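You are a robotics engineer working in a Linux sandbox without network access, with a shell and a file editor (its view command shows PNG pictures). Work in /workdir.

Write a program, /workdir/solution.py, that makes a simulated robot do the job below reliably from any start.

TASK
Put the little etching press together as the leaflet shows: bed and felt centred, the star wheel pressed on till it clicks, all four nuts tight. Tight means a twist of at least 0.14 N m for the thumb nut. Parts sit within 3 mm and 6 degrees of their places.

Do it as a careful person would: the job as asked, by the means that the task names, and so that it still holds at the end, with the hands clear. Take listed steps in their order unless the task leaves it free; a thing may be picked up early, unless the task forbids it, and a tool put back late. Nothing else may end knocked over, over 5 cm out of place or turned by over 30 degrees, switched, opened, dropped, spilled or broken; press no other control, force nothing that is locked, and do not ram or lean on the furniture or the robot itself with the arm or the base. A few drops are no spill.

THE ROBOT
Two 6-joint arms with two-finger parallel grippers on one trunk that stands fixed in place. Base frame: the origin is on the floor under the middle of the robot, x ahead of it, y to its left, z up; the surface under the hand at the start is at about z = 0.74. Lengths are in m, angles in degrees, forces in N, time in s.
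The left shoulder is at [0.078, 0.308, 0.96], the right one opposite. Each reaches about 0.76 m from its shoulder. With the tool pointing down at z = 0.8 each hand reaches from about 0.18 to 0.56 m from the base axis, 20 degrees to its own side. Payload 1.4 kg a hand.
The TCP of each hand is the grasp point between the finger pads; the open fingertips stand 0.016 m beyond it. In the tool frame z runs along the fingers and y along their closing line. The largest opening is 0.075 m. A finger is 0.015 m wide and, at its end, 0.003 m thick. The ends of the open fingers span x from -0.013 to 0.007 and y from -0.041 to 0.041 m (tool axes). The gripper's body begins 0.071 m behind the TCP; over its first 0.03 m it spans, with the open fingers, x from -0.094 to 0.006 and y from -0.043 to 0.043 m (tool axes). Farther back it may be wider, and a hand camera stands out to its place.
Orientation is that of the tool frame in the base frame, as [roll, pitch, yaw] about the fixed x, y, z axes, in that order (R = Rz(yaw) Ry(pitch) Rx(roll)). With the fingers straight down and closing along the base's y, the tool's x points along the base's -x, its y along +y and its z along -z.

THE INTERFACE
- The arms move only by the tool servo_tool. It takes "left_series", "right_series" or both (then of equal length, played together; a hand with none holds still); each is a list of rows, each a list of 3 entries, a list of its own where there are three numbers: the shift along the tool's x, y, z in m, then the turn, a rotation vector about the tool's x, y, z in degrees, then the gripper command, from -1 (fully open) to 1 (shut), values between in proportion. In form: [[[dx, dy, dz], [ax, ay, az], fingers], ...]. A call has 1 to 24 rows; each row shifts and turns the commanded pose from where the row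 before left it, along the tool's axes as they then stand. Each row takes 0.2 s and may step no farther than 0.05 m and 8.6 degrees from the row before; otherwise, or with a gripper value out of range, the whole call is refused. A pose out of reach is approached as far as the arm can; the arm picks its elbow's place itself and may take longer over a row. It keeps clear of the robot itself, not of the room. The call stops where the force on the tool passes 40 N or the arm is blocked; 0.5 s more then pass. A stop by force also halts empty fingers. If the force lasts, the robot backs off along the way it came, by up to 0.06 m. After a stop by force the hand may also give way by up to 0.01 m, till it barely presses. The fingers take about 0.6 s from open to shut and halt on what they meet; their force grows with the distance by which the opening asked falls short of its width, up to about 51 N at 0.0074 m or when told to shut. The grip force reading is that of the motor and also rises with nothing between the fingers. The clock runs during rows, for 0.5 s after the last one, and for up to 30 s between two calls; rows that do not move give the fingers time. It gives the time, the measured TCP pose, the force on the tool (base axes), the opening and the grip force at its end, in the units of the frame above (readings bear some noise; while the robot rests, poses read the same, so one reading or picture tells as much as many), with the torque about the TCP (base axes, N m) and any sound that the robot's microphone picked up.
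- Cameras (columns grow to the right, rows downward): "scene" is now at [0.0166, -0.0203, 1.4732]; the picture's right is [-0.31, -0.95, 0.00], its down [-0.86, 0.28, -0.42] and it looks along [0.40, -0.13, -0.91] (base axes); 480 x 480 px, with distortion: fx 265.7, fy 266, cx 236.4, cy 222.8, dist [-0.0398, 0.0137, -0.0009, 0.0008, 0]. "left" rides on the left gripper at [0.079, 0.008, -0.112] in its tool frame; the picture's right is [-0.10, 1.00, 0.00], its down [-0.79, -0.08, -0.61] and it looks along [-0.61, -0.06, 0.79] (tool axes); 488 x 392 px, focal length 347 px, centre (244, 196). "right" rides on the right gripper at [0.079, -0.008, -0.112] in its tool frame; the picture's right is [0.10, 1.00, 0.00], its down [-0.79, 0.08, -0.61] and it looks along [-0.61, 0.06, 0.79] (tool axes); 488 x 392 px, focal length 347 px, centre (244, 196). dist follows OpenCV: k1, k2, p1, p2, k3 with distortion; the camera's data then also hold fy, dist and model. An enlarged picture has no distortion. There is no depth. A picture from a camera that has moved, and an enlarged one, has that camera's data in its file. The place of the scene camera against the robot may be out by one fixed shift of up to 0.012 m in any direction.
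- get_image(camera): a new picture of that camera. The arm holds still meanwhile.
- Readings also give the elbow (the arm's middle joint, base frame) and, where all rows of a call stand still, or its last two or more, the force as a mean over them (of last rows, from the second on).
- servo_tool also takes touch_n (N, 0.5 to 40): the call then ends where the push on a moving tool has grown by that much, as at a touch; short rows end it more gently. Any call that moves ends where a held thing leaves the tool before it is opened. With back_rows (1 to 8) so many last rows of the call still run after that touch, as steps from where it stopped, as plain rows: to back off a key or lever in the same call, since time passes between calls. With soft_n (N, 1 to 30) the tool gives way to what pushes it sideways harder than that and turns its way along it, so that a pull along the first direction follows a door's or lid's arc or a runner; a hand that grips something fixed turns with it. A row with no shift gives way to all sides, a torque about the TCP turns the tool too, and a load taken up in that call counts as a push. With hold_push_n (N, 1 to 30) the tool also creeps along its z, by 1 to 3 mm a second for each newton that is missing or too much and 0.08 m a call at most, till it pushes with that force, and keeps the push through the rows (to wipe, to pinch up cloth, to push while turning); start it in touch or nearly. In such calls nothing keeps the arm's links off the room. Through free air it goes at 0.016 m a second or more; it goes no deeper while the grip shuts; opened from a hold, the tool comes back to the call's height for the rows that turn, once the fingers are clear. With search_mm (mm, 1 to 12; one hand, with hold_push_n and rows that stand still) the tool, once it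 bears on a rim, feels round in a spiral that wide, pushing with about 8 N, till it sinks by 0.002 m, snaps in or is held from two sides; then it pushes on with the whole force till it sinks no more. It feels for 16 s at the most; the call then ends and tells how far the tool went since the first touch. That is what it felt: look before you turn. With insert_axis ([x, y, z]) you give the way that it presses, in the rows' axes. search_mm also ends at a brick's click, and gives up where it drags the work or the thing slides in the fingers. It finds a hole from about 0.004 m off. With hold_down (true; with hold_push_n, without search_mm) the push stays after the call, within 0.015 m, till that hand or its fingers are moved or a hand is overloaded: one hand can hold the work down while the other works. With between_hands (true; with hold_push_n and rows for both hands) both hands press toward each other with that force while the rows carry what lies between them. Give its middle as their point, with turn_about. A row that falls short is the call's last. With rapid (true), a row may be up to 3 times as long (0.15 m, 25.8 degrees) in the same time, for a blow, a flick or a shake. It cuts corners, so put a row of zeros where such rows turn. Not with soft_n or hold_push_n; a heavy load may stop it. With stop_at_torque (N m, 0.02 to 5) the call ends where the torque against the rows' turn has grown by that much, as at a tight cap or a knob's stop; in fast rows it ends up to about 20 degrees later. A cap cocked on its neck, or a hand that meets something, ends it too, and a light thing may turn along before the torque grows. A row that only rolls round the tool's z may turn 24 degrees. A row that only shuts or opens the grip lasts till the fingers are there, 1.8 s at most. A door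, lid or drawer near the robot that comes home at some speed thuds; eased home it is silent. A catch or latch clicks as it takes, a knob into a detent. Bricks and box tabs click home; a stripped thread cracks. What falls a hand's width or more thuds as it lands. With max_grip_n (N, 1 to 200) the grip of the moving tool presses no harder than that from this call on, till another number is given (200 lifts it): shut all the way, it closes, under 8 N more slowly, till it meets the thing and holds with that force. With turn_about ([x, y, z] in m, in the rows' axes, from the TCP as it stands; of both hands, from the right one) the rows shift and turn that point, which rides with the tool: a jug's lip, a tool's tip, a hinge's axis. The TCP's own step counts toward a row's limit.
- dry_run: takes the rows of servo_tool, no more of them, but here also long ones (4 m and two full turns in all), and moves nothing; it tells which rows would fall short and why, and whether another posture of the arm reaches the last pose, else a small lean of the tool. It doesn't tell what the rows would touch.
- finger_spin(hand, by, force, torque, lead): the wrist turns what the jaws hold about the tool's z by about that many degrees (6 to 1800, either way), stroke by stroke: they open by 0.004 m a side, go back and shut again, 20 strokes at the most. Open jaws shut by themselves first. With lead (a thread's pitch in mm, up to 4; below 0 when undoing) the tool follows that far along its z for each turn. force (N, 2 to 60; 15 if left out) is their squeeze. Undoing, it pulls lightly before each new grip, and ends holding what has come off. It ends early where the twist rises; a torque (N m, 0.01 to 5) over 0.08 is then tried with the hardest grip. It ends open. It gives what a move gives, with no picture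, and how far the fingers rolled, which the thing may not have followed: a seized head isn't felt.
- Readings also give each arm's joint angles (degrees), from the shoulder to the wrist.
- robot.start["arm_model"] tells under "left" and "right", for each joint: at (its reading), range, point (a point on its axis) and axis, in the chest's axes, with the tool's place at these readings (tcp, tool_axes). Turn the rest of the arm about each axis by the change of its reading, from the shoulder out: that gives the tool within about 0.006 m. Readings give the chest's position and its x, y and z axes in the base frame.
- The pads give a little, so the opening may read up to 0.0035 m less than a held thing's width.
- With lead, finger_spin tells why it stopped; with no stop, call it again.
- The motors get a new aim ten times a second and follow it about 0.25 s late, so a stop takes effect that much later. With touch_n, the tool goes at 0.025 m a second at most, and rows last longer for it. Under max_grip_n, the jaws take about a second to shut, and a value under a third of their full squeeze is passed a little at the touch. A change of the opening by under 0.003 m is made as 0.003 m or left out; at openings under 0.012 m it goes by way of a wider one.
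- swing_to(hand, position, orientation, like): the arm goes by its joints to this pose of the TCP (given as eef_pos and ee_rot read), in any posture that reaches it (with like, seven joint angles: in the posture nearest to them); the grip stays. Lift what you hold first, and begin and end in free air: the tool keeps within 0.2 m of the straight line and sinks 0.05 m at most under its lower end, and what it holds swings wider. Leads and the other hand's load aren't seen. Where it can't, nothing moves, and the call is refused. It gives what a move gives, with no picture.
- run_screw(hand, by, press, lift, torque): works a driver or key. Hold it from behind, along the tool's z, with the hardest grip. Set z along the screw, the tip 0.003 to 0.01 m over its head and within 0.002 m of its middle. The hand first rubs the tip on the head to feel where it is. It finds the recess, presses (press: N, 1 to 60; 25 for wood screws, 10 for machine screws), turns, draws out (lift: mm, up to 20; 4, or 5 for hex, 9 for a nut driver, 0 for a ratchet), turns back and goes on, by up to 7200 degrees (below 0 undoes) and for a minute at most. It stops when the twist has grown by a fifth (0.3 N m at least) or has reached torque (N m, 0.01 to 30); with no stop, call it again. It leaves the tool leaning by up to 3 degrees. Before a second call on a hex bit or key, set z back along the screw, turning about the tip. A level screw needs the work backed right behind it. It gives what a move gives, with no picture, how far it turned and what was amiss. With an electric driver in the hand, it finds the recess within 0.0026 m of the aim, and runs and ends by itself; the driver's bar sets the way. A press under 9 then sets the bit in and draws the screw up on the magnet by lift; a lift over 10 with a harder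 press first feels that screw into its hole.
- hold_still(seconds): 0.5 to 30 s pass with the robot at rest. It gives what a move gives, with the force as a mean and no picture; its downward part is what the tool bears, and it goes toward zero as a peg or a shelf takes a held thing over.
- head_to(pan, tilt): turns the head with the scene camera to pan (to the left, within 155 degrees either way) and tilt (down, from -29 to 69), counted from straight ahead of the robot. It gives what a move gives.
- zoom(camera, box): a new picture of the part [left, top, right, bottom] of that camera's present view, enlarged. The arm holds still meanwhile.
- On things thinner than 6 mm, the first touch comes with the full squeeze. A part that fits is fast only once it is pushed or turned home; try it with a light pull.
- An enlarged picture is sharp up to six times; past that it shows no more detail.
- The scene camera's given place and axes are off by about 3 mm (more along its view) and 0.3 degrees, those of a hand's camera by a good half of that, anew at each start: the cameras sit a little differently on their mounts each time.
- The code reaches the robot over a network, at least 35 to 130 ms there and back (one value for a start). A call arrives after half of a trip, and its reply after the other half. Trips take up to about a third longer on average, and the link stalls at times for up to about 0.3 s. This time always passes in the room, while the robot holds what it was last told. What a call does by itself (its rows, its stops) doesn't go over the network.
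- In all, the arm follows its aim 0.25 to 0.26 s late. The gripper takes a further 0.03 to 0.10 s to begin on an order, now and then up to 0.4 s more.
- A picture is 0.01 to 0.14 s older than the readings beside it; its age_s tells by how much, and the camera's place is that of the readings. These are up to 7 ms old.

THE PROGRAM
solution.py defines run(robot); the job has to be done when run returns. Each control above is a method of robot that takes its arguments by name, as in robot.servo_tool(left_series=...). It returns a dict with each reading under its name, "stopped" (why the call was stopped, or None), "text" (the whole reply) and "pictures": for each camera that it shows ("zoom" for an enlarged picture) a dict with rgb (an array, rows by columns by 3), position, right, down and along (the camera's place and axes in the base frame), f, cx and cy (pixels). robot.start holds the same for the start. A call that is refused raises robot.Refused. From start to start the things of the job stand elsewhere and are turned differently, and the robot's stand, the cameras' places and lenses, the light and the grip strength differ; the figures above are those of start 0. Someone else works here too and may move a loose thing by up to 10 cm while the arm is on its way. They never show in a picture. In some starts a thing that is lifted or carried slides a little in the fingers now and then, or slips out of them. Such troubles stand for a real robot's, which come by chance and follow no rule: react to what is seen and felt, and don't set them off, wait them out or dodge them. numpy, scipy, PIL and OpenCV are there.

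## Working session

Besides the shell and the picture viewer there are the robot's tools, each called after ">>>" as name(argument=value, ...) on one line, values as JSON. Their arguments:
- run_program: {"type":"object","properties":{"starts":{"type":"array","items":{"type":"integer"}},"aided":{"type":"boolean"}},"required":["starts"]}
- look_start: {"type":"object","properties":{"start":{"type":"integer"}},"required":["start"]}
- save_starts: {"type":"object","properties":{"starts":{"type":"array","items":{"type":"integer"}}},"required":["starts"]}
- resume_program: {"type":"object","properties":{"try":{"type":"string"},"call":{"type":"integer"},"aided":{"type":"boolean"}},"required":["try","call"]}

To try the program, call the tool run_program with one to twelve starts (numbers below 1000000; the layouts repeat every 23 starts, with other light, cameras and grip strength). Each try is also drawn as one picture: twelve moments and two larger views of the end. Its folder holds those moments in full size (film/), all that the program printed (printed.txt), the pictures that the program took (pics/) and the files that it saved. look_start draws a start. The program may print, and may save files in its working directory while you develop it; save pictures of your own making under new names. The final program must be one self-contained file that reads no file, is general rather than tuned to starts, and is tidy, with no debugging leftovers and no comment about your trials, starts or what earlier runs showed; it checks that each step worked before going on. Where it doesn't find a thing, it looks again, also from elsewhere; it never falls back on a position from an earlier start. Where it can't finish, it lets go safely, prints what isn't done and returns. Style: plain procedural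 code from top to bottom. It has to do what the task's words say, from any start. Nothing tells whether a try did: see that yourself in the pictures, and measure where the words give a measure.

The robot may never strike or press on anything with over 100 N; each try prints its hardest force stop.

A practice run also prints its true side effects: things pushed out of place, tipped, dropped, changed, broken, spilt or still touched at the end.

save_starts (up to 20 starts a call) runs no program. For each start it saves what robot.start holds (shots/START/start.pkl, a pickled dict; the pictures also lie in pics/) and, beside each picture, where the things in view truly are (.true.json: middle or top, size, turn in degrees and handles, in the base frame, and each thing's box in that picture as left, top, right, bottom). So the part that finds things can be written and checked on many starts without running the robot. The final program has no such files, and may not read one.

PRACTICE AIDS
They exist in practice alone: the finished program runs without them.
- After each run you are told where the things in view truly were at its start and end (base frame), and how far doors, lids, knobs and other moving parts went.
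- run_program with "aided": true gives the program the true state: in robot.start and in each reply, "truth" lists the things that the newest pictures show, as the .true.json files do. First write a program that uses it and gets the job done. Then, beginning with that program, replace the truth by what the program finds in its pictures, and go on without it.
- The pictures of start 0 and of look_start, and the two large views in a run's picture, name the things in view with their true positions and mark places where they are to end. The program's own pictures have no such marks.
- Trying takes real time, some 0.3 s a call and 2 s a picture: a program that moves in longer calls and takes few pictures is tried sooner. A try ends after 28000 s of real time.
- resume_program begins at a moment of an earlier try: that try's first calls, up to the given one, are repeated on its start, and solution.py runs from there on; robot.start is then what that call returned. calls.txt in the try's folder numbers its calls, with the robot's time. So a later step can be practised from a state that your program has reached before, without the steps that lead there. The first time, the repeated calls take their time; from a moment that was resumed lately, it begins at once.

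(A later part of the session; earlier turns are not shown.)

```bash
cd /workdir; cat src/40*.py src/55*.py
```

```text
# ---------------------------------------------------------------- what is known, and how well

world = Record(robot=None, cov=np.zeros((0, 0)), bodies=[], parts=[], fixtures=[], boards=[], arms=[], scene=None,
               base=None, table=None, racks=[], bumps=[], phantoms=[], clicked=False)

USUAL_LOAD = np.array([0, 9, 5, 0.4, 0, 0])
PLAY = np.array([0.17, 0.06, 0.04, 0.05, 0.1, 0.08])
WANDER = np.array([0.05, 0.07, 0.07, 0.1, 0.1, 0.1])


def claim(sigmas):
    """Add unknowns with these standard deviations to the filter and return their indices."""
    count = len(world.cov)
    world.cov = np.pad(world.cov, (0, len(sigmas)))
    world.cov[count:, count:] = np.diag(np.square(sigmas))
    return slice(count, count + len(sigmas))


def six(mm, degrees):
    """Standard deviations of a pose; each argument is one number, or a pair for level and upright."""
    return np.concatenate([np.broadcast_to(v, 2)[[0, 0, 1]] for v in (mm, degrees)]).astype(float)


def add_body(T, sigmas, on=None, **more):
    """A rigid body with pose T in the frame of what it is on: an arm, another body or (None) the room."""
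    body = Record(T=T, on=on, slot=claim(sigmas), **more)
    world.bodies.append(body)
    return body


def is_arm(thing):
    return hasattr(thing, 'side')


def error_terms(arm, u, play):
    """A joint is off by a constant, by its sag, by its play and by a wandering rest: the four factors."""
    return np.stack([1 + 0 * u, gravity_load(arm, u) - USUAL_LOAD, play + 0 * u, 1 + 0 * u], axis=-2)


def joint_error(arm, u, play=0):
    return (error_terms(arm, u, play) * arm.error).sum(-2)


def true_joints(arm):
    return arm.read + joint_error(arm, arm.read, arm.play)


def where(thing):
    """The pose of a body, or of an arm's tool, in the room."""
    if thing is None:
        return np.eye(4)
    return thing.tool if is_arm(thing) else where(thing.on) @ thing.T


def both(R):
    return np.kron(np.eye(2), R[:3, :3])


def lever(offset):
    """How a point at an offset shifts and turns with a nudge."""
    L = np.eye(6)
    L[:3, 3:] = np.cross(np.eye(3), offset).T * RAD
    return L


def sway(thing, point):
    """How a point riding on a thing shifts and turns with each unknown of the filter."""
    J = np.zeros((6, len(world.cov)))
    if thing is None:
        return J
    if is_arm(thing):
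        frames = links(thing, true_joints(thing))
        axes = [T[:3, :3] @ axis for T, axis in zip(frames, JOINT_AXES)]
        screws = np.array([np.r_[np.cross(a, point - spot(T)) * RAD, a] for T, a in zip(frames, axes)]).T
        J[:, thing.slot] = np.hstack([screws * term for term in error_terms(thing, thing.read, thing.play)])
        return J
    J[:, thing.slot] = lever(point - spot(where(thing))) @ both(where(thing.on))
    return J + sway(thing.on, point)


def absorb(H, information, pull):
    """Kalman update with a measurement of H @ unknowns, given by its information matrix and vector."""
    cross = world.cov @ H.T
    gain = cross @ np.linalg.inv(np.eye(len(H)) + information @ H @ cross)
    change = gain @ pull
    world.cov = world.cov - gain @ information @ cross.T
    world.cov = (world.cov + world.cov.T) / 2
    for body in world.bodies:
        body.T = nudge(body.T, change[body.slot])
    for arm in world.arms:
        arm.error += change[arm.slot].reshape(4, 6)
        arm.tool = forward(arm, true_joints(arm))


def spread(body, sigmas):
    """The covariance of a body's pose if it shifts, and turns about its middle or the fingers, by sigmas."""
    pivot = PINCH if is_arm(body.on) else spot(body.T, (body.shape.low + body.shape.high) / 2)
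    L = lever(spot(body.T) - pivot) * sigmas
    return L @ L.T


def assume(body, T, sigmas):
    """Take it as measured that a body has the pose T on what it is on."""
    information = np.linalg.inv(spread(body, sigmas))
    absorb(np.eye(len(world.cov))[body.slot], information, information @ between(body.T, T))


def loosen(body, sigmas):
    """Allow for the body having moved."""
    world.cov[body.slot, body.slot] += spread(body, sigmas)


def unsettle(arm):
    """Allow for the joints having given way, unread, to a new load."""
    rest = slice(arm.slot.stop - 6, arm.slot.stop)
    world.cov[rest, rest] += np.diag(WANDER ** 2)


def attach(body, holder):
    """From now on the body rides on holder."""
    T = where(body)
    F = both(where(holder)).T @ (sway(body, spot(T)) - sway(holder, spot(T)))
    rows = F @ world.cov
    rows[:, body.slot] = rows @ F.T
    world.cov[body.slot, :], world.cov[:, body.slot] = rows, rows.T
    body.T, body.on = inverse(where(holder)) @ T, holder


def restart(body, T, sigmas, holder=None):
    """Forget where a body was, and begin anew from a pose in the room."""
    world.cov[body.slot, :] = world.cov[:, body.slot] = 0
    body.T, body.on = inverse(where(holder)) @ T, holder
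    loosen(body, sigmas)


def note_joints(arm, u):
    """Follow the arm to new joint readings."""
    change = u - arm.read
    play = np.clip(arm.play + change / PLAY, -1, 1)
    keep = np.exp(-np.abs(change).max() / 25)
    rest = slice(arm.slot.stop - 6, arm.slot.stop)
    world.cov[rest, :] *= keep
    world.cov[:, rest] *= keep
    world.cov[rest, rest] += np.diag((1 - keep ** 2) * WANDER ** 2 + (0.15 * PLAY * (play - arm.play)) ** 2)
    arm.error[3] *= keep
    arm.read, arm.play = u, play
    arm.tool = forward(arm, true_joints(arm))


def tool_reading(reply, arm):
    T = shift(np.array(reply[arm.name + '_eef_pos']) * 1000)
    T[:3, :3] = Rotation.from_euler('xyz', reply[arm.name + '_ee_rot'], degrees=True).as_matrix()
    return T


def camera_reading(picture):
    U, _, V = np.linalg.svd(np.c_[picture['right'], picture['down'], picture['along']])
    return frame(np.array(picture['position']) * 1000, *(U @ V).T)


def add_camera(name, picture, T, sigmas, on=None):
    height, width = picture['rgb'].shape[:2]
    return add_body(T, sigmas, on, name=name, given=T, size=np.array([width, height]), f=picture['f'],
                    centre=np.array([picture['cx'], picture['cy']]), barrel=picture.get('dist', [0, 0])[:2])


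def wake(robot):
    """Set up the arms and cameras from the first readings."""
    world.robot = robot
    pictures = robot.start['pictures']
    world.scene = add_camera('scene', pictures['scene'], camera_reading(pictures['scene']), six(7, 0.4))
    for name, side in (('left', 1), ('right', -1)):
        sigmas = np.r_[2, 2.5, 2, 3, 1.5, 2.5, 0, 0.25, 0.25, 0.3, 0.3, 0.3, 0.04 + 0 * PLAY, WANDER]
        arm = Record(name=name, side=side, slot=claim(sigmas), error=np.zeros((4, 6)), play=np.zeros(6), load=None,
                     opening=robot.start[name + '_opening'] * 1000, fingers=-1.0, force=np.zeros(3))
        arm.error[2] = -PLAY
        arm.aim = tool_reading(robot.start, arm)
        arm.read = solve(arm, arm.aim)
        arm.tool = arm.aim
        arm.camera = add_camera(name, pictures[name], inverse(arm.aim) @ camera_reading(pictures[name]),
                                six(1.5, 0.25), arm)
        world.arms.append(arm)


# ---------------------------------------------------------------- finding things

# Colours as the logarithms of red over green and of blue over green, with the table's colour as the anchor.
TINTS = dict(green=[(-0.14, -0.14), (-0.14, -0.25)], wood=[(0.15, -0.25), (0.22, -0.33)],
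             blue=[(-0.25, 0.3), (-0.15, 0.2)], red=[(1.1, -0.15), (0.85, -0.1)], brown=[(0.47, -0.22)],
             brass=[(0.26, -0.62), (0.4, -0.9), (0.05, -0.55)], grey=[(0, 0.03), (0.03, -0.04)])
TINT_NAMES = list(TINTS) + ['white', 'black']
LOOKS = dict(base='blue', cheek='blue brass', bed='brown', bridge='red', felt='white', guide='white grey',
             drive='grey white', top='black grey', wheel='black grey white red', block='brass', nut='brass')

# The ways that a part may lie: a turn about x, then about y.
RESTS = dict(base=[(0, 0)], cheek=[(0, 0), (90, 0), (0, 90), (180, 0)], bed=[(0, 0), (90, 0)], felt=[(0, 0)],
             wheel=[(0, 0)], drive=[(0, 0)], top=[(0, 0), (90, 0)], guide=[(0, 0)], bridge=[(0, 0), (90, 0)],
             block=[(0, 0), (180, 0), (90, 0), (0, 90)], nut=[(0, 0), (180, 0), (90, 15)])

# Parts that are laid out on sleepers, and all those that leave sleepers or chocks behind.
RAISED = ('bed', 'felt', 'bridge')
RACKED = RAISED + ('drive', 'top')


def rests(kind):
    return [turn(X, a) @ turn(Y, b) for a, b in RESTS[kind]]


@functools.cache
def any_way(kind):
    """Turns of a part that bring each of its sides up, but for its symmetries, in steps of about 20 degrees."""
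    kept = []
    for tilt, spin in itertools.product(range(0, 181, 20), range(0, 360, 10)):
        T = turn(X, tilt) @ turn(Z, spin)
        ups = symmetries(kind)[:, :3, :3] @ T[2, :3]
        if all(angle_between(ups, A[2, :3]).min() > 17 for A in kept):
            kept.append(T)
    return kept


def tints(view):
    """The name (as an index) of each pixel's colour."""
    light = np.log(view.smooth + 4)
    colour = np.stack([light[..., 0] - light[..., 1], light[..., 2] - light[..., 1], light.mean(2)], -1)
    greenish = (colour[..., 0] < -0.07) & (colour[..., 1] < -0.04)
    if greenish.mean() > 0.03:
        colour -= np.median(colour[greenish], axis=0) - [-0.14, -0.14, 0]
    else:
        colour[..., 2] -= np.median(colour[..., 2])
    index = np.argmin([np.min([(colour[..., 0] - a) ** 2 + (colour[..., 1] - b) ** 2 for a, b in samples], axis=0)
                       for samples in TINTS.values()], axis=0)
    name = TINT_NAMES.index
    index[(index == name('grey')) & (colour[..., 2] > 0.2)] = name('white')
    index[(index == name('grey')) & (colour[..., 2] < -0.5)] = name('black')
    index[(index == name('wood')) & (view.smooth[..., 1] > 228)] = name('brass')
    return index


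def tinted(view, names):
    if not hasattr(view, 'tints'):
        view.tints = tints(view)
    return np.isin(view.tints, [TINT_NAMES.index(name) for name in names.split()]).astype(np.uint8)


def on_plane(view, uv, height):
    """The points at a height that pixels show."""
    C = where(view.camera)
    rays = np.c_[(np.atleast_2d(uv) - view.centre) / view.f, np.ones(len(np.atleast_2d(uv)))] @ C[:3, :3].T
    return spot(C) + rays * (height - C[2, 3]) / np.minimum(rays[:, 2:], -0.05)


def floors():
    """The level tops that things may lie on, the lowest first: half their sizes, their poses and their heights."""
    tops = [(board.shape.high[:2], where(board), TABLE + BOARD) for board in world.boards]
    if world.base.found:
        tops.append((np.array([104.5, 50.2]), where(world.base), TABLE + FEET + 12))
    return tops + [(part.shape.high[:2], where(part), spot(where(part))[2] + part.shape.high[2])
                   for part in world.parts if part.seated and part.kind in ('bed', 'felt')]


def ground(points):
    """The height of the table, board or press under each point."""
    heights = np.full(points.shape[:-1], TABLE)
    for half, T, height in floors():
        heights[(np.abs(apply(inverse(T), points)[..., :2]) < half).all(-1) & (points[..., 2] > height - 20)] = height
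    return heights


def floor_seen(view, uv):
    """The height of the floor that something small at a pixel lies on."""
    return max([TABLE] + [height for _, _, height in floors() if ground(on_plane(view, uv, height + 7))[0] >= height])


def inside_table(points):
    """How far points are inside the table's rim."""
    return -(points[..., :2] @ world.table[:, :2].T + world.table[:, 2]).max(-1)


def grounded(shape, T):
    """The pose T let down (or lifted) until the shape touches the table or a board."""
    points = apply(T, shape.probes)
    return shift(-(points[..., 2] - ground(points)).min(-1)[..., None] * Z) @ T


def silhouette(solids, T, view, low=(0, 0), size=None, scale=1.0):
    """The mask of convex solids at T in a view, or in a scaled cut of it."""
    mask = np.zeros((view.size if size is None else size)[::-1], np.uint8)
    M = inverse(where(view.camera)) @ T
    for corners in solids:
        uv = ((pixels(view, apply(M, corners)) - low) * scale - 0.5).clip(-4000, 8000)
        cv2.fillConvexPoly(mask, cv2.convexHull((uv * 8).astype(np.int32)), 1, shift=3)
    return mask


def blobs(mask, least):
    """The boxes (corner, size) and areas of the mask's patches of at least so many pixels."""
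    count, labels, stats, _ = cv2.connectedComponentsWithStats(mask)
    return [(stats[i, :2], stats[i, 2:4], labels == i) for i in range(1, count) if stats[i, 4] >= least]


def guesses(kind, ways, view, mask, corner, size):
    """Ratings and poses in which a part's outline matches the mask within a box: a few for each way to lie."""
    shape = SHAPES[kind]
    middle = (shape.low + shape.high) / 2
    yaws = turn(Z, np.arange(0, 360, 10))
    poses = np.concatenate([yaws @ way for way in ways]) @ shift(-middle)
    floor = floor_seen(view, corner + size / 2)
    for _ in range(2):
        centres = spot(poses, middle)
        places = on_plane(view, np.tile(corner + size / 2, (len(poses), 1)), np.maximum(centres[:, 2:], floor + 2))
        poses = grounded(shape, shift(places - centres) @ poses)
    uv = pixels(view, apply(inverse(where(view.camera)) @ poses, shape.corners))
    half = np.abs(uv - corner - size / 2).max() + 6
    scale = min(1.0, 36 / half)
    low, span = corner + size / 2 - half, np.full(2, int(2 * half * scale))
    pad = np.ceil(np.maximum(size - 0.7 * np.ptp(uv, axis=1).min(0), 12) * scale / 2).astype(int)
    cut = cv2.warpAffine(cv2.blur(mask.astype(np.float32), (int(1 / scale) | 1,) * 2),
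                         np.c_[np.eye(2) * scale, pad - (low - 0.5) * scale - 0.5], tuple((span + 2 * pad).tolist()))
    chosen = []
    for group in poses.reshape(len(ways), -1, 4, 4):
        rated = []
        for T in group:
            inside = silhouette(shape.solids, T, view, low, span, scale).astype(np.float32)
            band = cv2.dilate(inside, np.ones((5, 5))) - inside
            match = cv2.matchTemplate(cut, inside / (inside.sum() + 1) - 0.8 * band / (band.sum() + 1), cv2.TM_CCORR)
            _, rating, _, at = cv2.minMaxLoc(match)
            there = on_plane(view, corner + size / 2 + (at - pad) / scale, spot(T, middle)[2])[0]
            rated.append((rating, shift(there - spot(T, middle)) @ T))
        kept = []
        for rating, T in sorted(rated, key=lambda pair: -pair[0])[:16]:
            if len(kept) < 3 and not any(alike(kind, T, B, 6, 14) for _, B in kept):
                kept.append((rating, grounded(shape, T)))
        chosen += kept
    chosen.sort(key=lambda pair: -pair[0])
    return chosen[0][0], [T for rating, T in chosen if rating > max(0.3, chosen[0][0] - 0.2)]


def twins(kind, A, B):
    """The poses that look the same as A; round parts are spun to come as near as they can to B."""
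    if kind in ('guide', 'top', 'drive', 'nut'):
        flips = np.array([A] if kind in ('drive', 'nut') else [A, A @ turn(Z, 180)])
        spins = flips[:, None] @ (turn(Z, np.arange(0, 360, 30)) if kind == 'nut' else turn(Y, np.arange(0, 360, 2)))
        fits = (spins[..., :3, :3] * B[:3, :3]).sum((-1, -2))
        return spins[np.arange(len(flips)), fits.argmax(1)]
    turns = turn(Z, [0, 90, 180, 270] if kind == 'wheel' else [0, 180])
    if kind in ('bed', 'felt', 'bridge'):
        turns = np.concatenate([turns, turns @ turn(X, 180)])
    return A @ turns


def nearest_twin(kind, A, B):
    options = twins(kind, A, B)
    return options[(options[:, :3, :3] * B[:3, :3]).sum((1, 2)).argmax()]


def alike(kind, A, B, mm, degrees):
    miss = between(nearest_twin(kind, A, B), B)
    return norm(miss[:3]) < mm and norm(miss[3:]) < degrees


def colour_share(part, T, view):
    """How much of the visible outline of a part at T has the part's colours."""
    uv = pixels(view, apply(inverse(where(view.camera)) @ T, part.shape.corners))
    low, high = uv.min(0).clip(0, view.size - 1).astype(int), uv.max(0).clip(1, view.size).astype(int)
    size = np.maximum(high - low, 1)
    inside = silhouette(part.shape.solids, T, view, low, size)
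    for shape, B, _ in screens(part, view)[len(world.boards):]:
        if not in_sight(apply(T, part.shape.probes), spot(where(view.camera)), [(shape, B, 1.0)]).all():
            inside &= 1 - silhouette(shape.solids, B, view, low, size)
    mask = tinted(view, LOOKS[part.kind])[low[1]:low[1] + size[1], low[0]:low[0] + size[0]]
    return (mask & inside).sum() / (inside.sum() + 1)


def lying(kind, T):
    """The nearest pose in which a part lies flat, and how many degrees that is away."""
    if kind in ('guide', 'top', 'drive') and abs(T[2, 1]) < 0.7:
        ups = [T[:3, :3].T @ unit(Z - T[:3, 1] * T[2, 1])]
    else:
        ups = [A[:3, :3].T @ Z for rest in rests(kind) for A in twins(kind, rest, T)]
    tilt = min((swing(T[:3, :3] @ up, Z) for up in ups), key=norm)
    return grounded(SHAPES[kind], nudge(T, np.r_[0, 0, 0, tilt])), norm(tilt)


def identify(part, view, poses, most):
    """The best fit of a part from these poses; it lies flat unless a tilt fits clearly better."""
    best = Record(quality=0.0)
    things = screens(part, view)
    raised_by = SLEEPER / 2 * (part.kind in RAISED)
    for flat in (True, False):
        for T in [T for T in poses if not flat or lying(part.kind, T)[1] < 1][:most]:
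            depth = np.r_[unit(spot(T) - spot(where(view.camera))), 0, 0, 0]
            H = depth @ sway(view.camera, spot(T))
            sigmas = six((2, 1 + raised_by), (0.5, 5)) if flat else six((2, 3), (12, 6))
            cov = np.outer(depth, depth) * (H @ world.cov @ H) + np.diag(sigmas ** 2)
            found = fit(part.shape, shift(raised_by * Z) @ T, cov, view, things, 2)
            if found.score and found.score > best.quality:
                share = min(1, colour_share(part, found.T, view) / 0.8)
                found.quality, found.flat = (found.score - 0.04 * (not flat)) * np.sqrt(share), flat
                found.quality -= sum(0.05 for place in world.phantoms if norm(place - spot(found.T)) < 15)
                best = max(best, found, key=lambda f: f.quality)
        if best.quality > 0.76:
            break
    return best


def register(part, view, found):
    """Take a part to lie where it was found."""
    eye, T = spot(where(view.camera)), found.T
    raised_by = SLEEPER / 2 * (part.kind in RAISED)
    for _ in range(2):
        resting = lying(part.kind, T)[0] if found.flat else grounded(part.shape, T)
        way = spot(T) - eye
        T = shift(way * (resting[2, 3] + raised_by - T[2, 3]) / way[2]) @ T
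    restart(part, T, six(2, 1.5))
    part.found, part.sought = True, False
    again = try_fit(part, view)
    restart(part, T, six((30, 0.3 + raised_by if found.flat else 3), 10))
    if again.score:
        learn(part, view, again)
    resting, tilt = lying(part.kind, part.T)
    if found.flat and tilt < 8:
        assume(part, resting, six(1e3, (0.05 if part is world.base else 0.3, 1e3)))


def unexplained(view, names, in_front=False):
    """The pixels of these colours that no known thing accounts for; with in_front, parts of other colours do not."""
    mask = tinted(view, names)
    known = [(part.shape.solids, where(part)) for part in world.parts
             if part.found and not (in_front and set(names.split()).isdisjoint(LOOKS[part.kind].split()))]
    for solids, T in known + [([thing.footprint], np.eye(4)) for thing in world.fixtures]:
        if (apply(inverse(where(view.camera)) @ T, np.concatenate(solids))[:, 2] > 10).all():
            mask &= 1 - cv2.dilate(silhouette(solids, T, view), np.ones((3, 3), np.uint8))
    return mask


def leads(view, kinds, in_front):
    """Each patch of the colours of these kinds with each kind that it may be; the most promising come first."""
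    mask = unexplained(view, LOOKS[kinds[0]], in_front)
    result = []
    for corner, size, patch in blobs(opened(cv2.morphologyEx(mask, cv2.MORPH_CLOSE, np.ones((3, 3))), 3), 60):
        place = on_plane(view, corner + size / 2, TABLE + 10)[0]
        per_mm = view.f / norm(place - spot(where(view.camera)))
        at_hand = inside_table(place) > -12 and norm((np.abs(place) - SHOULDER)[:2]) < 760 and per_mm > 0.7
        for kind in kinds:
            extent = np.sort(SHAPES[kind].high - SHAPES[kind].low) * per_mm
            big_enough = patch.sum() > (0.08 if kind == 'wheel' else 0.2) * extent[1:].prod()
            if big_enough and size.max() < extent[2] * 3 + 60 * per_mm and at_hand:
                rating, poses = guesses(kind, rests(kind), view, mask, corner, size)
                result.append(Record(kind=kind, patch=(view, mask, corner, size), rating=rating, poses=poses, quality=0))
    return sorted(result, key=lambda lead: -lead.rating)


def follow_up(found, wanted, view):
    """Fit parts to the leads, first as they usually lie and then, while too few fit well, in any way at all."""
    examples = {part.kind: part for part in wanted}

    def short_of(kind, least=0.72):
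        return sum(lead.quality > least and lead.kind == kind for lead in found) < sum(part.kind == kind for part in wanted)

    def take_up(lead, poses, most):
        best = identify(examples[lead.kind], view, poses, most)
        if best.quality > lead.quality:
            lead.quality, lead.fit = best.quality, best

    for lead in found:
        if len(examples) > 1 or short_of(lead.kind):
            take_up(lead, lead.poses, 8 if SHAPES[lead.kind].radius < 45 else 3)
    unclear = [lead for lead in found if lead.kind != 'base' and lead.rating > 0.25 and
               not any(rival.quality > 0.72 and rival.patch[2] is lead.patch[2] for rival in found)]
    for lead in unclear[:4]:
        if short_of(lead.kind, 0.64 if lead.kind in ('wheel', 'drive', 'top') else 0.72):
            take_up(lead, guesses(lead.kind, any_way(lead.kind), *lead.patch)[1], 12)


def search(view, parts, least=0.58, in_front=False):
    """Find as many as possible of these parts in a view."""
    for colours in dict.fromkeys(LOOKS.values()):
        wanted = [part for part in parts if not part.found and LOOKS[part.kind] == colours]
        while wanted:
            found = leads(view, list({part.kind: None for part in wanted}), in_front)
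            follow_up(found, wanted, view)
            for lead in sorted(found, key=lambda lead: -lead.quality):
                free = [part for part in wanted if part.kind == lead.kind and not part.found]
                if free and lead.quality > least and not any(
                        part.found and norm(spot(where(part)) - spot(lead.fit.T)) < 14 for part in wanted):
                    register(free[0], view, lead.fit)
            wanted = [part for part in wanted if not part.found] if any(part.found for part in wanted) else []


def mosaic(tiles, f=1200):
    """One view made of enlarged views from the same place, matched in brightness."""
    spans = np.array([[-tile.centre * f / tile.f, (tile.size - tile.centre) * f / tile.f] for tile in tiles])
    low = np.floor(spans[:, 0].min(0))
    rgb = np.zeros((*np.ceil(spans[:, 1].max(0) - low).astype(int)[::-1], 3), np.uint8)
    for tile, (a, b) in zip(tiles, spans - low):
        i, j = np.ceil(a + 2).astype(int), np.floor(b - 2).astype(int)
        M = np.c_[np.eye(2) * f / tile.f, a - i + 0.5 * f / tile.f - 0.5]
        new = cv2.warpAffine(tile.rgb, M, tuple((j - i).tolist()), flags=cv2.INTER_CUBIC).astype(np.float32)
        old = rgb[i[1]:j[1], i[0]:j[0]]
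        shared = (old.min(2) > 20) & (old.max(2) < 240) & (new.max(2) < 240)
        gain = np.median(old[shared] / np.maximum(new[shared], 1)) if shared.sum() > 200 else 1
        old[:] = (new * gain).clip(0, 255)
    return make_view(tiles[0].camera, rgb, f, -low)


def panorama(points):
    """A sharp view from the head of all the area that the points span."""
    camera = world.scene
    uv = plain_pixels(camera, points).clip(0, camera.size - 1)
    cells = np.unique(((uv - uv.min(0)) // 88).astype(int), axis=0) * 88 + uv.min(0)
    cells = cells[np.argsort(norm(cells + 44 - uv.mean(0)))]
    return mosaic([zoom(camera, corner - 4, corner + 92) for corner in cells])


def hull_on_plane(view, patch, height):
    contours = cv2.findContours(patch.astype(np.uint8), cv2.RETR_EXTERNAL, cv2.CHAIN_APPROX_SIMPLE)[0]
    corners = cv2.approxPolyDP(cv2.convexHull(np.concatenate(contours)), 1.5, True)[:, 0] + 0.5
    return on_plane(view, corners, height)


def opened(mask, size):
    return cv2.morphologyEx(mask, cv2.MORPH_OPEN, np.ones((size, size), np.uint8))


def map_table(view):
    """Find the table's rim and the boards on it."""
    top = sum(patch for _, _, patch in blobs(opened(tinted(view, 'green'), 7), 30000))
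    world.rim = hull_on_plane(view, top, TABLE)
    world.table = ConvexHull(world.rim[:, :2]).equations
    world.boards = []
    for _, _, patch in blobs(opened(tinted(view, 'wood'), 7), 20000):
        centre, sides, yaw = cv2.minAreaRect(hull_on_plane(view, patch, TABLE + BOARD)[:, :2].astype(np.float32))
        if inside_table(np.array(centre)) > min(sides) / 2 > 40:
            T, tries = shift([*centre, TABLE]) @ turn(Z, yaw), []
            for a, b in np.round(np.array(sides) / 10) * 5 + list(itertools.product((0, -5, 5), repeat=2)):
                shape = make_shape([box(-a, a, -b, b, 0, BOARD)], 4)
                found = fit(shape, T, np.diag(six((4, 1), (0.05, 1)) ** 2), view, screens(None, view))
                tries.append((found.score, Record(shape=shape, T=found.T if found.score > 0.35 else T, on=None)))
            board = max(tries, key=lambda pair: pair[0])[1]
            board.T = shift([*spot(board.T)[:2], TABLE]) @ turn(Z, np.arctan2(board.T[1, 0], board.T[0, 0]) / RAD)
            world.boards.append(board)


def map_clutter(view, names, least):
    """Take all large things of these colours that stand on the table, and are no parts, as obstacles."""
    mask = unexplained(view, names) & cv2.erode(silhouette([world.rim], np.eye(4), view), np.ones((21, 21)))
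    for shape, T, _ in screens(None, view)[-8:]:
        mask &= 1 - cv2.dilate(silhouette(shape.solids, T, view), np.ones((41, 41)))
    for board in world.boards:
        mask &= 1 - silhouette(board.shape.solids, where(board), view)
    for _, _, patch in blobs(opened(cv2.morphologyEx(mask, cv2.MORPH_CLOSE, np.ones((5, 5))), 11), 4000):
        rim = hull_on_plane(view, patch, TABLE)
        area = cv2.contourArea(rim[:, :2].astype(np.float32))
        if area > least and inside_table(rim).max() > 80:
            shape = make_shape([prism(rim[:, :2], TABLE, TABLE + min(0.004 * area, 280))], 50)
            world.fixtures.append(Record(shape=shape, T=np.eye(4), on=None, found=True, footprint=rim))
```

```bash
cd /workdir; cat src/30*.py src/50*.py src/65*.py
```

```text
# ---------------------------------------------------------------- the arms' geometry

SHOULDER = np.array([60, 300, 960.])
UPPER_ARM, FOREARM, WRIST, HAND = 264, np.array([-60, 0, 245.]), 74, np.array([44, 0, 166.2])
STRAIGHT = np.arctan2(-FOREARM[0], FOREARM[2]) / RAD
LOWEST = np.array([-100, -88, STRAIGHT, -88, -88, -118])
HIGHEST = np.array([100, 118, 170, 88, 88, 118])
JOINT_AXES = np.array([Z, Y, Y, Y, X, Z])

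# The torque (N m) of each joint's motor for each degree by which the joint trails its aim.
STIFFNESS = np.array([4.5, 5, 5, 0.18, 0.18, 0.18])


def links(arm, u):
    """The frames of the six joints and of the tool for joint angles u."""
    offsets = [SHOULDER * [1, arm.side, 1], 20 * X, UPPER_ARM * Z, FOREARM, WRIST * Z, 0 * Z]
    T, frames = np.eye(4), []
    for j, offset in enumerate(offsets):
        T = T @ shift(offset) @ turn(JOINT_AXES[j], u[..., j])
        frames.append(T)
    return frames + [T @ shift(HAND)]


def forward(arm, u):
    return links(arm, u)[-1]


def solve(arm, T):
    """The joint angles for tool poses; the elbow's angle falls below STRAIGHT where the pose is too far."""
    w = spot(T, -HAND) - SHOULDER * [1, arm.side, 1]
    heading = np.arctan2(w[..., 1], w[..., 0]) / RAD
    M = turn(Z, -heading) @ T
    pitch = np.arctan2(M[..., 0, 2], M[..., 2, 2])
    out = np.hypot(w[..., 0], w[..., 1]) - 20 - WRIST * np.sin(pitch)
    up = w[..., 2] - WRIST * np.cos(pitch)
    forearm = norm(FOREARM)
    cosine = (out ** 2 + up ** 2 - UPPER_ARM ** 2 - forearm ** 2) / (2 * UPPER_ARM * forearm)
    bend = np.arccos(np.clip(cosine, -1, 1))
    shoulder = (np.arctan2(out, up) - np.arctan2(forearm * np.sin(bend), UPPER_ARM + forearm * np.cos(bend))) / RAD
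    elbow = STRAIGHT + bend / RAD - 100 * np.maximum(cosine - 1, 0)
    return np.stack([heading, shoulder, elbow, (pitch / RAD - shoulder - elbow + 180) % 360 - 180,
                     np.arcsin(np.clip(-M[..., 1, 2], -1, 1)) / RAD, np.arctan2(M[..., 1, 0], M[..., 1, 1]) / RAD], -1)


def gravity_load(arm, u):
    """Roughly the torque (N m) that the arm's own weight puts on each joint."""
    frames = links(arm, u)
    at = [spot(T) for T in frames]
    weights = [(1, 12, (at[1] + at[2]) / 2), (2, 9, (at[2] + at[3]) / 2), (3, 4.5, spot(frames[3], [-40, 0, 52])),
               (4, 4, at[4]), (5, 6.5, spot(frames[6], [-44, 0, -90]))]
    torques = [sum((np.cross(centre - at[j], -weight * Z) * (frames[j][..., :3, :3] @ JOINT_AXES[j])).sum(-1)
                   for link, weight, centre in weights if link >= j) for j in range(6)]
    return np.stack(torques, -1) / 1000


LIMBS = [(1, make_shape([rod([0, 0, -60], [0, 0, UPPER_ARM + 30], 48)], 50)),
         (2, make_shape([rod([-50, 0, -20], FOREARM + 30 * Z, 48)], 50)),
         (3, make_shape([rod([-25, 0, -30], [-25, 0, WRIST + 25], 52)], 50))]


def limbs(arm, u):
    """The shapes of the upper arm, forearm and wrist, with their poses."""
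    frames = links(arm, u)
    return [(shape, frames[j]) for j, shape in LIMBS]


# ---------------------------------------------------------------- fitting models to pictures

NOTHING = Record(score=0.0, amount=0.0, surprise=0.0)


def pixels(view, points):
    """Where points given in the camera's frame lie in a view."""
    return points[..., :2] / np.maximum(points[..., 2:], 1) * view.f + view.centre


def make_view(camera, rgb, f, centre):
    return Record(camera=camera, rgb=rgb, f=f, centre=np.array(centre), size=np.array(rgb.shape[1::-1]),
                  smooth=cv2.GaussianBlur(rgb.astype(np.float32), (0, 0), 0.8))


def zoom(camera, low, high, most=6):
    """An enlarged view of at least this box of the camera's picture."""
    share = np.clip(((high - low) / camera.size).max(), 1 / most, 1)
    half = camera.size * share / 2
    middle = np.clip((low + high) / 2, half, camera.size - half)
    box_ = np.r_[middle - half, middle + half].clip(0, np.tile(camera.size, 2))
    picture = world.robot.zoom(camera=camera.name, box=box_.tolist())['pictures']['zoom']
    if camera.on is not None:
        note_joints(camera.on, solve(camera.on, camera_reading(picture) @ inverse(camera.given)))
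    return make_view(camera, picture['rgb'], picture['f'], (picture['cx'], picture['cy']))


def plain_pixels(camera, points):
    """Where points of the room lie in a camera's own picture, with the lens's distortion."""
    seen = apply(inverse(where(camera)), points)
    flat = (seen[:, :2] / np.maximum(seen[:, 2:], 1)).clip(-1.2, 1.2)
    r2 = (flat ** 2).sum(1, keepdims=True)
    return flat * (1 + camera.barrel[0] * r2 + camera.barrel[1] * r2 ** 2) * camera.f + camera.centre


def zoom_on(camera, points, margin=8.0):
    """An enlarged view of points of the room, with a margin in mm around them."""
    uv = plain_pixels(camera, points)
    pad = margin * camera.f / norm(points - spot(where(camera))).min()
    return zoom(camera, (uv.min(0) - pad).clip(0, camera.size), (uv.max(0) + pad).clip(0, camera.size),
                6 if camera.on is None else 4)


def screens(part, view):
    """All that may hide a part from a camera: shapes, their poses and how much to shrink them by."""
    things = [(board.shape, where(board), 2.5) for board in world.boards]
    things += [(body.shape, where(body), 0.12) for body in world.parts if body is not part and body.found]
    things += [(gripper_shape(round(arm.opening), arm is not view.camera.on), arm.tool, -0.6) for arm in world.arms]
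    return things + [(limb, T, 0) for arm in world.arms for limb, T in limbs(arm, true_joints(arm))]


def in_sight(points, eye, things):
    """Which points of the room none of the things hides from eye."""
    clear = np.ones(len(points), bool)
    if not len(points):
        return clear
    middle = points.mean(0)
    spread, way = norm(points - middle).max(), unit(middle - eye)
    for shape, T, slack in things:
        centre = spot(T, (shape.low + shape.high) / 2) - eye
        off = norm(centre - way * np.clip(centre @ way, 0, norm(middle - eye)))
        if off < spread + norm(shape.high - shape.low) / 2 and clear.any():
            back = inverse(T)
            clear[clear] = ~hidden(shape, apply(back, points[clear]), spot(back, eye), slack)
    return clear


def edge_samples(shape, T, view, C, things):
    """The visible edge points of a shape at T from a camera at C, with their pixels, normals and weights."""
    eye = spot(inverse(T), spot(C))
    points, tangents = outline(shape, eye)
    M = inverse(C) @ T
    seen = apply(M, points)
    uv = pixels(view, seen)
    keep = np.flatnonzero((seen[:, 2] > 20) & ((uv > 3) & (uv < view.size - 4)).all(1))
    keep = keep[~hidden(shape, points[keep], eye)]
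    keep = keep[in_sight(apply(T, points[keep]), spot(C), things)]
    way = (pixels(view, apply(M, points[keep] + 0.1 * tangents[keep])) - uv[keep]) * 10
    return Record(points=points[keep], uv=uv[keep], normals=unit(way)[:, ::-1] * [-1, 1],
                  weights=np.minimum(1, norm(way) * shape.step / 3))


def edge_slopes(samples, T, view, C):
    """How far each sample moves along its normal for a nudge of the shape."""
    room = apply(T, samples.points)
    seen = apply(inverse(C), room)
    slope = np.c_[samples.normals, -(samples.normals * seen[:, :2]).sum(1) / seen[:, 2]] * view.f / seen[:, 2:]
    slope = slope @ C[:3, :3].T
    return np.c_[slope, np.cross(room - spot(T), slope) * RAD], pixels(view, seen)


def nearby_edges(view, samples, reach):
    """The four strongest edges of the picture along each sample's normal: their offsets and strengths (0 to 1)."""
    steps = np.arange(-reach - 2, reach + 3, dtype=np.float32)
    profile = 0
    for aside in (-1.5, 0, 1.5):
        start = samples.uv - 0.5 + samples.normals[:, ::-1] * [aside, -aside]
        grid = (start[:, None] + samples.normals[:, None] * steps[:, None]).astype(np.float32)
        profile = profile + cv2.remap(view.smooth, grid, None, cv2.INTER_LINEAR, borderMode=cv2.BORDER_REPLICATE)
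    slope = norm(profile[:, 2:] - profile[:, :-2]) / 6
    a, b, c = slope[:, :-2], slope[:, 1:-1], slope[:, 2:]
    peaks = np.where((b > a) & (b >= c), b, 0)
    offsets = (steps[2:-2] + 0.5 * (a - c) / np.minimum(a - 2 * b + c, -1e-6)) * (peaks > 0)
    best = np.argsort(-peaks, axis=1)[:, :4]
    peaks = np.take_along_axis(peaks, best, 1)
    return np.take_along_axis(offsets, best, 1), peaks ** 2 / (peaks ** 2 + 4.0 ** 2)


def likely_shifts(view, samples, reach, count):
    """The shifts (pixels) within reach at which the samples lie best on edges of their own direction."""
    low = (samples.uv.min(0) - reach - 4).clip(0).astype(int) // 2 * 2
    high = np.minimum(samples.uv.max(0) + reach + 4, view.size).astype(int) // 2 * 2
    small = cv2.resize(view.smooth[low[1]:high[1], low[0]:high[0]], None, fx=0.5, fy=0.5, interpolation=cv2.INTER_AREA)
    gx, gy = cv2.Sobel(small, -1, 1, 0) / 8, cv2.Sobel(small, -1, 0, 1) / 8
    r = int(reach / 2)
    bins = np.round(np.arctan2(samples.normals[:, 1], samples.normals[:, 0]) / np.pi * 8).astype(int) % 8
    cells = np.round((samples.uv - low) / 2 - 0.5).astype(int)
    votes = np.zeros((2 * r + 1, 2 * r + 1), np.float32)
    for b in np.unique(bins):
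        c, s = np.cos(b * np.pi / 8), np.sin(b * np.pi / 8)
        head_on, aside = ((gx * c + gy * s) ** 2).sum(2), ((gy * c - gx * s) ** 2).sum(2)
        match = cv2.GaussianBlur((head_on / (head_on + 4 * aside + 25)).astype(np.float32), (0, 0), 1)
        match = cv2.copyMakeBorder(match, r, r + 2, r, r + 2, cv2.BORDER_CONSTANT, value=0.1)
        for (u, v), weight in zip(cells[bins == b], samples.weights[bins == b]):
            votes += weight * match[v:v + 2 * r + 1, u:u + 2 * r + 1]
    peaks = np.argwhere(votes == cv2.dilate(votes, np.ones((5, 5), np.uint8)))
    return (peaks[np.argsort(-votes[tuple(peaks.T)])[:count], ::-1] - r) * 2.0


def settle(shape, T, step, view, C, things, prior, doubt):
    """Refine the nudge that lays a shape on the picture's edges, from about doubt pixels off."""
    stages = [(20, (8, 6, 4, 3)), (10, (3, 2.5, 2, 1.5)), (5, (1.5, 1, 1, 0.8))]
    for reach, widths in stages[0 if doubt > 3.5 else 1:]:
        samples = edge_samples(shape, nudge(T, step), view, C, things)
        if samples.weights.sum() < 8:
            return NOTHING
        offsets, strengths = nearby_edges(view, samples, reach)
        for width in np.repeat(widths, 2):
            J, uv = edge_slopes(samples, nudge(T, step), view, C)
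            misses = offsets - ((uv - samples.uv) * samples.normals).sum(1, keepdims=True)
            shares = strengths * np.exp(-0.5 * (misses / width) ** 2)
            shares /= shares.sum(1, keepdims=True) + 0.15
            information = J.T @ (J * (shares.sum(1) * samples.weights / width ** 2)[:, None])
            pull = J.T @ ((shares * misses).sum(1) * samples.weights / width ** 2) + information @ step
            step = np.linalg.solve(information + prior, pull)
    amount = samples.weights.sum()
    return Record(score=shares.sum(1) @ samples.weights / amount, amount=amount, step=step, information=information,
                  pull=pull, surprise=np.sqrt(step @ prior @ step), T=nudge(T, step))


def fit(shape, T, cov, view, things, tries=3):
    """The best fit of a shape expected at T with the covariance cov; its score runs from 0 to about 0.85."""
    C = where(view.camera)
    samples = edge_samples(shape, T, view, C, things)
    if samples.weights.sum() < 8:
        return NOTHING
    cov = cov + 1e-4 * np.eye(6)
    prior = np.linalg.inv(cov)
    J = edge_slopes(samples, T, view, C)[0]
    doubt = np.sqrt(np.percentile(((J @ cov) * J).sum(1), 90))
    starts = [np.zeros(6)]
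    if doubt > 3.5:
        shifts = likely_shifts(view, samples, min(3 * doubt, 150), tries)
        starts = [np.linalg.solve(J.T @ J / 100 + prior, J.T @ (samples.normals @ s) / 100) for s in shifts]
    fits = [settle(shape, T, step, view, C, things, prior, doubt) for step in starts]
    return max(fits, key=lambda found: found.score and found.score - 0.002 * found.surprise ** 2)


def relative_sway(thing, camera, point):
    return sway(thing, point) - sway(camera, point)


def fit_error(part, view, rough=0.0):
    """The covariance of what even the best fit of a part gets wrong; it is largest along the line of sight."""
    way = spot(where(part), (part.shape.low + part.shape.high) / 2) - spot(where(view.camera))
    blur = 0.08 + 0.0005 * norm(way)
    cov = np.diag(six(blur + 4 * rough, 0.1 + 25 * blur / part.shape.radius + rough) ** 2)
    cov[:3, :3] += np.outer(way, way) * ((0.006 if view.camera.on else 0.025) + 1.2 * blur / part.shape.radius) ** 2
    return cov


def learn(part, view, found):
    """Update the filter with a fit; say whether the change was small enough to be taken at its word."""
    rough = 0.1 * max(norm(found.step[3:]), norm(found.step[:3]) / 5) * (view.camera.on is not None)
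    rough *= rough > 0.2
    damp = np.linalg.inv(np.eye(6) + found.information @ fit_error(part, view, rough))
    absorb(relative_sway(part, view.camera, spot(where(part))), damp @ found.information, damp @ found.pull)
    return not rough


def try_fit(part, view, extra=np.zeros(6)):
    """Fit a part where it is expected, with extra standard deviations allowed for its pose."""
    T = where(part)
    H = relative_sway(part, view.camera, spot(T))
    R = both(where(part.on))
    cov = H @ world.cov @ H.T + R @ spread(part, extra) @ R.T + fit_error(part, view) / 2
    return fit(part.shape, T, cov, view, screens(part, view))


def mover(part):
    """What has moved if a part is not where it was: the whole press, if the part is held fast in it."""
    return world.base if part.seated and part.kind in ('cheek', 'guide', 'drive', 'top', 'block') else part


def slack_of(part):
    """How much a part may have moved unnoticed."""
    if part.on is None and part is world.base:
        return six((5, 0.01), (0.01, 4))
    return six(3, 8) if is_arm(part.on) else six((6, 1.5), (2, 8)) if part.on is None else six(2.5, 4)


def sight(part, view, least=0.5):
    """Fit a part to a view and, if it is there or has moved just a little, learn from it."""
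    found = try_fit(part, view)
    in_other_hand = is_arm(part.on) and part.on is not view.camera.on
    if found.amount > 45 and not in_other_hand and (found.score < 0.74 or found.surprise > 3.5):
        slack = slack_of(mover(part))
        moved = try_fit(part, view, slack)
        better = moved.score > max(least + 0.08, found.score + (0.05 if found.surprise < 3.5 else -0.01))
        if better and (part.on is not None or part is world.base or colour_share(part, moved.T, view) > 0.35):
            loosen(mover(part), slack)
            found = moved
    part.last = found
    if found.score < least or found.surprise > (6 if found.amount > 45 else 3) or found.amount < 25:
        return False
    for _ in range(2):
        if found.score < least or learn(part, view, found):
            break
        found = try_fit(part, view)
    return True


def look(camera, parts, points=None, margin=8.0):
    """Take an enlarged picture of some parts (or of the points given) and return those that were seen in it."""
    if points is None:
        points = np.concatenate([apply(where(part), part.shape.corners) for part in parts])
    H = relative_sway(parts[0], camera, points.mean(0))
    view = zoom_on(camera, points, margin + 2 * np.sqrt(np.diag(H @ world.cov @ H.T)[:3].max()))
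    world.view = view
    return [part for part in parts if sight(part, view)]


# ---------------------------------------------------------------- getting to know the place

# A hand's camera sees best this far above its axis, clear of the fingers.
ABOVE_FINGERS = 13


def parts_of(kind):
    return [part for part in world.parts if part.kind == kind]


def list_parts():
    for kind in LOOKS:
        for _ in SEATS.get(kind, [None]):
            world.parts.append(add_body(np.eye(4), six(1, 1), kind=kind, shape=SHAPES[kind], found=False,
                                        sought=False, seated=False, number=None, twist=0.0, drags=[], tight=False))
    world.base = world.parts[0]


def overview():
    """A sharp view from the head of all that the arms can reach."""
    return panorama(np.array(list(itertools.product(range(230, 811, 29), range(-640, 621, 30), (740, 860))), float))


def survey():
    """Find the table, the parts and whatever else stands about."""
    world.fixtures, world.red = [], np.zeros((2, 2))
    for part in world.parts:
        part.found = False
    for arm in world.arms:
        park(arm)
    view = world.overview = overview()
    map_table(view)
    search(view, world.parts[:3])
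    if not world.base.found:
        raise Trouble('the base is not to be found')
    map_clutter(view, 'white grey black', 25000)
    search(view, world.parts)
    map_clutter(view, 'blue red brown brass grey white black', 5000)
    note_red_mark(view)
    world.racks = [(part.shape, where(part)) for part in world.parts if part.found and part.kind in RACKED]


def note_red_mark(view):
    """Count the red and all visible pixels at the two places where the base's mark may be."""
    T, C = where(world.base), where(view.camera)
    for count, side in zip(world.red, (-1, 1)):
        points = apply(T, np.array([[x, side * 51, z] for x in range(-24, 25, 3) for z in (5, 6.5, 8)]))
        facing = side * T[:3, 1] @ unit(spot(C) - points[0])
        uv = pixels(view, apply(inverse(C), points)).astype(int)
        seen = in_sight(points, spot(C), screens(world.base, view)) & ((uv >= 0) & (uv < view.size)).all(1)
        count += max(facing - 0.1, 0) * np.array([tinted(view, 'red brown')[uv[seen, 1], uv[seen, 0]].sum(), seen.sum()])


def settle_red_side():
    """Turn the base's frame so that its red mark is on the side of -y; say whether that is certain."""
    votes = 3 * world.red[:, 0] - world.red[:, 1]
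    if votes[1] > votes[0]:
        world.base.T, world.red = world.base.T @ turn(Z, 180), world.red[::-1].copy()
    return abs(votes[0] - votes[1]) > 8


def heading_to(arm, point):
    way = point - SHOULDER * [1, arm.side, 1]
    return np.arctan2(way[..., 1], way[..., 0]) / RAD


def vantage(arm, point, distance, aside=0.0, pitch=0.0, room=25):
    """A free pose of the tool whose camera looks at a point, as near as can be to the distance and turn asked."""
    changes = np.array(list(itertools.product((0, 30, 60, 100, 150), range(-60, 61, 15), range(-50, 51, 10))), float)
    changes = changes[np.argsort(norm(changes * [0.4, 0.6, 1]))]
    tools = pointing(heading_to(arm, point) + aside + changes[:, 1], pitch + changes[:, 2])
    cameras = tools @ arm.camera.T @ turn(X, ABOVE_FINGERS)
    tools = shift(point - (distance + changes[:, :1]) * cameras[:, :3, 2] - spot(cameras)) @ tools
    tools = tools[leeway(arm, tools) > 6][:150]
    free = np.flatnonzero(room_along(arm, solve(arm, tools), room + 1) > room) if len(tools) else []
    if not len(free):
        raise Trouble(f'no place for the {arm.name} hand to look from')
    return tools[free[0]]


def calibrate(arm):
    """Learn an arm's errors by looking at the base and at the parts around it from several sides."""
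    good = 0
    for distance, aside, pitch in ((330, 0, 0), (260, 45, 15), (260, -45, -10), (300, 20, 25), (300, -20, 10)):
        travel(arm, vantage(arm, spot(where(world.base), 60 * Z), distance, aside, pitch, 30 if good else 60))
        view = world.view = zoom(arm.camera, np.zeros(2), arm.camera.size)
        if sight(world.base, view):
            good += 1
            note_red_mark(view)
            for part in world.parts[1:]:
                if part.found and try_fit(part, view).amount > 60:
                    sight(part, view, 0.62)
        if good == 3:
            return
    raise Trouble(f'the {arm.name} hand does not see the base')


def missing():
    return [part for part in world.parts if not part.found]


def surroundings(poses):
    """A sharp view from the head of what lies around some poses."""
    around = np.array(list(itertools.product(range(-156, 157, 26), range(-156, 157, 26), (TABLE, TABLE + 120))), float)
    return panorama(np.concatenate([around + spot(T) * [1, 1, 0] for T in poses]))


def follow_base(view):
    """See whether the base, with all that is on it, has been pushed to another place nearby; if so, take that."""
    base, was = world.base, world.base.T
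    stays, best = try_fit(base, view, six((2, 0.01), (0.01, 1))), Record(score=0.0, T=was)
    if stays.score > 0.55 or stays.amount < 100:
        return False
    for yaw, mm in [(yaw, 45) for yaw in range(-30, 31, 5)] + [(0, 4)]:
        base.T = nudge(was, np.r_[0 * Z, yaw * Z]) if mm > 4 else best.T
        found = fit(base.shape, base.T, np.diag(six((mm, 0.5), (0.05, 3)) ** 2), view, screens(base, view), 4)
        best = max(best, found, key=lambda fitted: fitted.score)
    base.T = was
    if best.score < max(0.55, stays.score + 0.15):
        return False
    restart(base, best.T, six((3, 0.3), (0.05, 2)))
    sight(base, view)
    return True


def review(view):
    """Check that the loose parts in a view are where they are thought to be, and search it for the lost ones."""
    if view.camera is world.scene:
        follow_base(view)
    for part in world.parts[bool(mounted()):]:
        if part.found and part.on is None:
            whole = edge_samples(part.shape, where(part), view, where(view.camera), []).weights.sum()
            if whole > 30 and not sight(part, view) and part.last.amount > 0.6 * whole and in_view(part, view):
                part.found = False
    search_seats(view)
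    search(view, world.parts)
    search(view, world.parts, 0.64, True)


def search_seats(view):
    """Look whether a lost part that is due next has fallen onto its place on the press, or part of the way there."""
    due = [kind for kind in SEATS if open_seats(kind)][:1]
    for part in [part for part in missing() if part.kind in due and world.base.found]:
        spins = turn(Z, np.arange(0, 90, 15) if part.kind == 'wheel' else [0])
        heights = shift(np.arange(0, ENTRY[part.kind] + 3, 6)[:, None] * way_out(part.kind))
        poses = np.concatenate([where(world.base) @ heights @ SEATS[part.kind][number] @ spin
                                for number in open_seats(part.kind) for spin in spins])
        things, best = screens(part, view), (0.6, None)
        for T in poses:
            taken = any(twin.found and alike(part.kind, where(twin), T, 9, 180) for twin in parts_of(part.kind))
            found = NOTHING if taken else fit(part.shape, T, np.diag(six(2, 3) ** 2), view, things, 1)
            if found.amount > 25 and found.score > best[0]:
                best = max(best, (found.score * np.sqrt(min(1, colour_share(part, found.T, view) / 0.7)), found.T),
                           key=lambda pair: pair[0])
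        if best[1] is not None:
            restart(part, best[1], six(2, 3))
            part.found, part.sought = sight(part, view), False


def in_view(part, view):
    uv = pixels(view, apply(inverse(where(view.camera)) @ where(part), part.shape.corners))
    return ((uv > 0) & (uv < view.size)).all() and view.rgb[uv[:, 1].astype(int), uv[:, 0].astype(int)].max(1).all()


def find_missing():
    """Look for newly lost parts: from the head where they last were, then everywhere, then with the hands."""
    def lost():
        return [part for part in missing() if not part.sought]

    if not lost():
        return
    for arm in world.arms:
        park(arm)
    poses = [where(part) for part in lost() if where(part)[2, 3] > 0]
    if poses:
        review(surroundings(poses))
    if lost():
        review(overview())
    places = [spot(T) for T in poses + [where(board) for board in world.boards]]
    places += [spot(where(world.base), x * X) for x in (60, -60)]
    for aside, place in itertools.product((0, 50, -50), places):
        for arm in sorted(world.arms, key=lambda arm: -arm.side * place[1]):
            if lost() and not arm.load:
                try:
                    travel(arm, vantage(arm, np.r_[place[:2], TABLE], 300, aside, -10, 40))
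                except Trouble:
                    continue
                review(zoom(arm.camera, np.zeros(2), arm.camera.size))
                park(arm)
    for part in missing():
        part.sought = True


def get_ready():
    """Find everything, and learn the errors of both arms."""
    survey()
    for arm in world.arms:
        use(arm)
        calibrate(arm)
    settle_red_side()
    map_table(world.overview)
```

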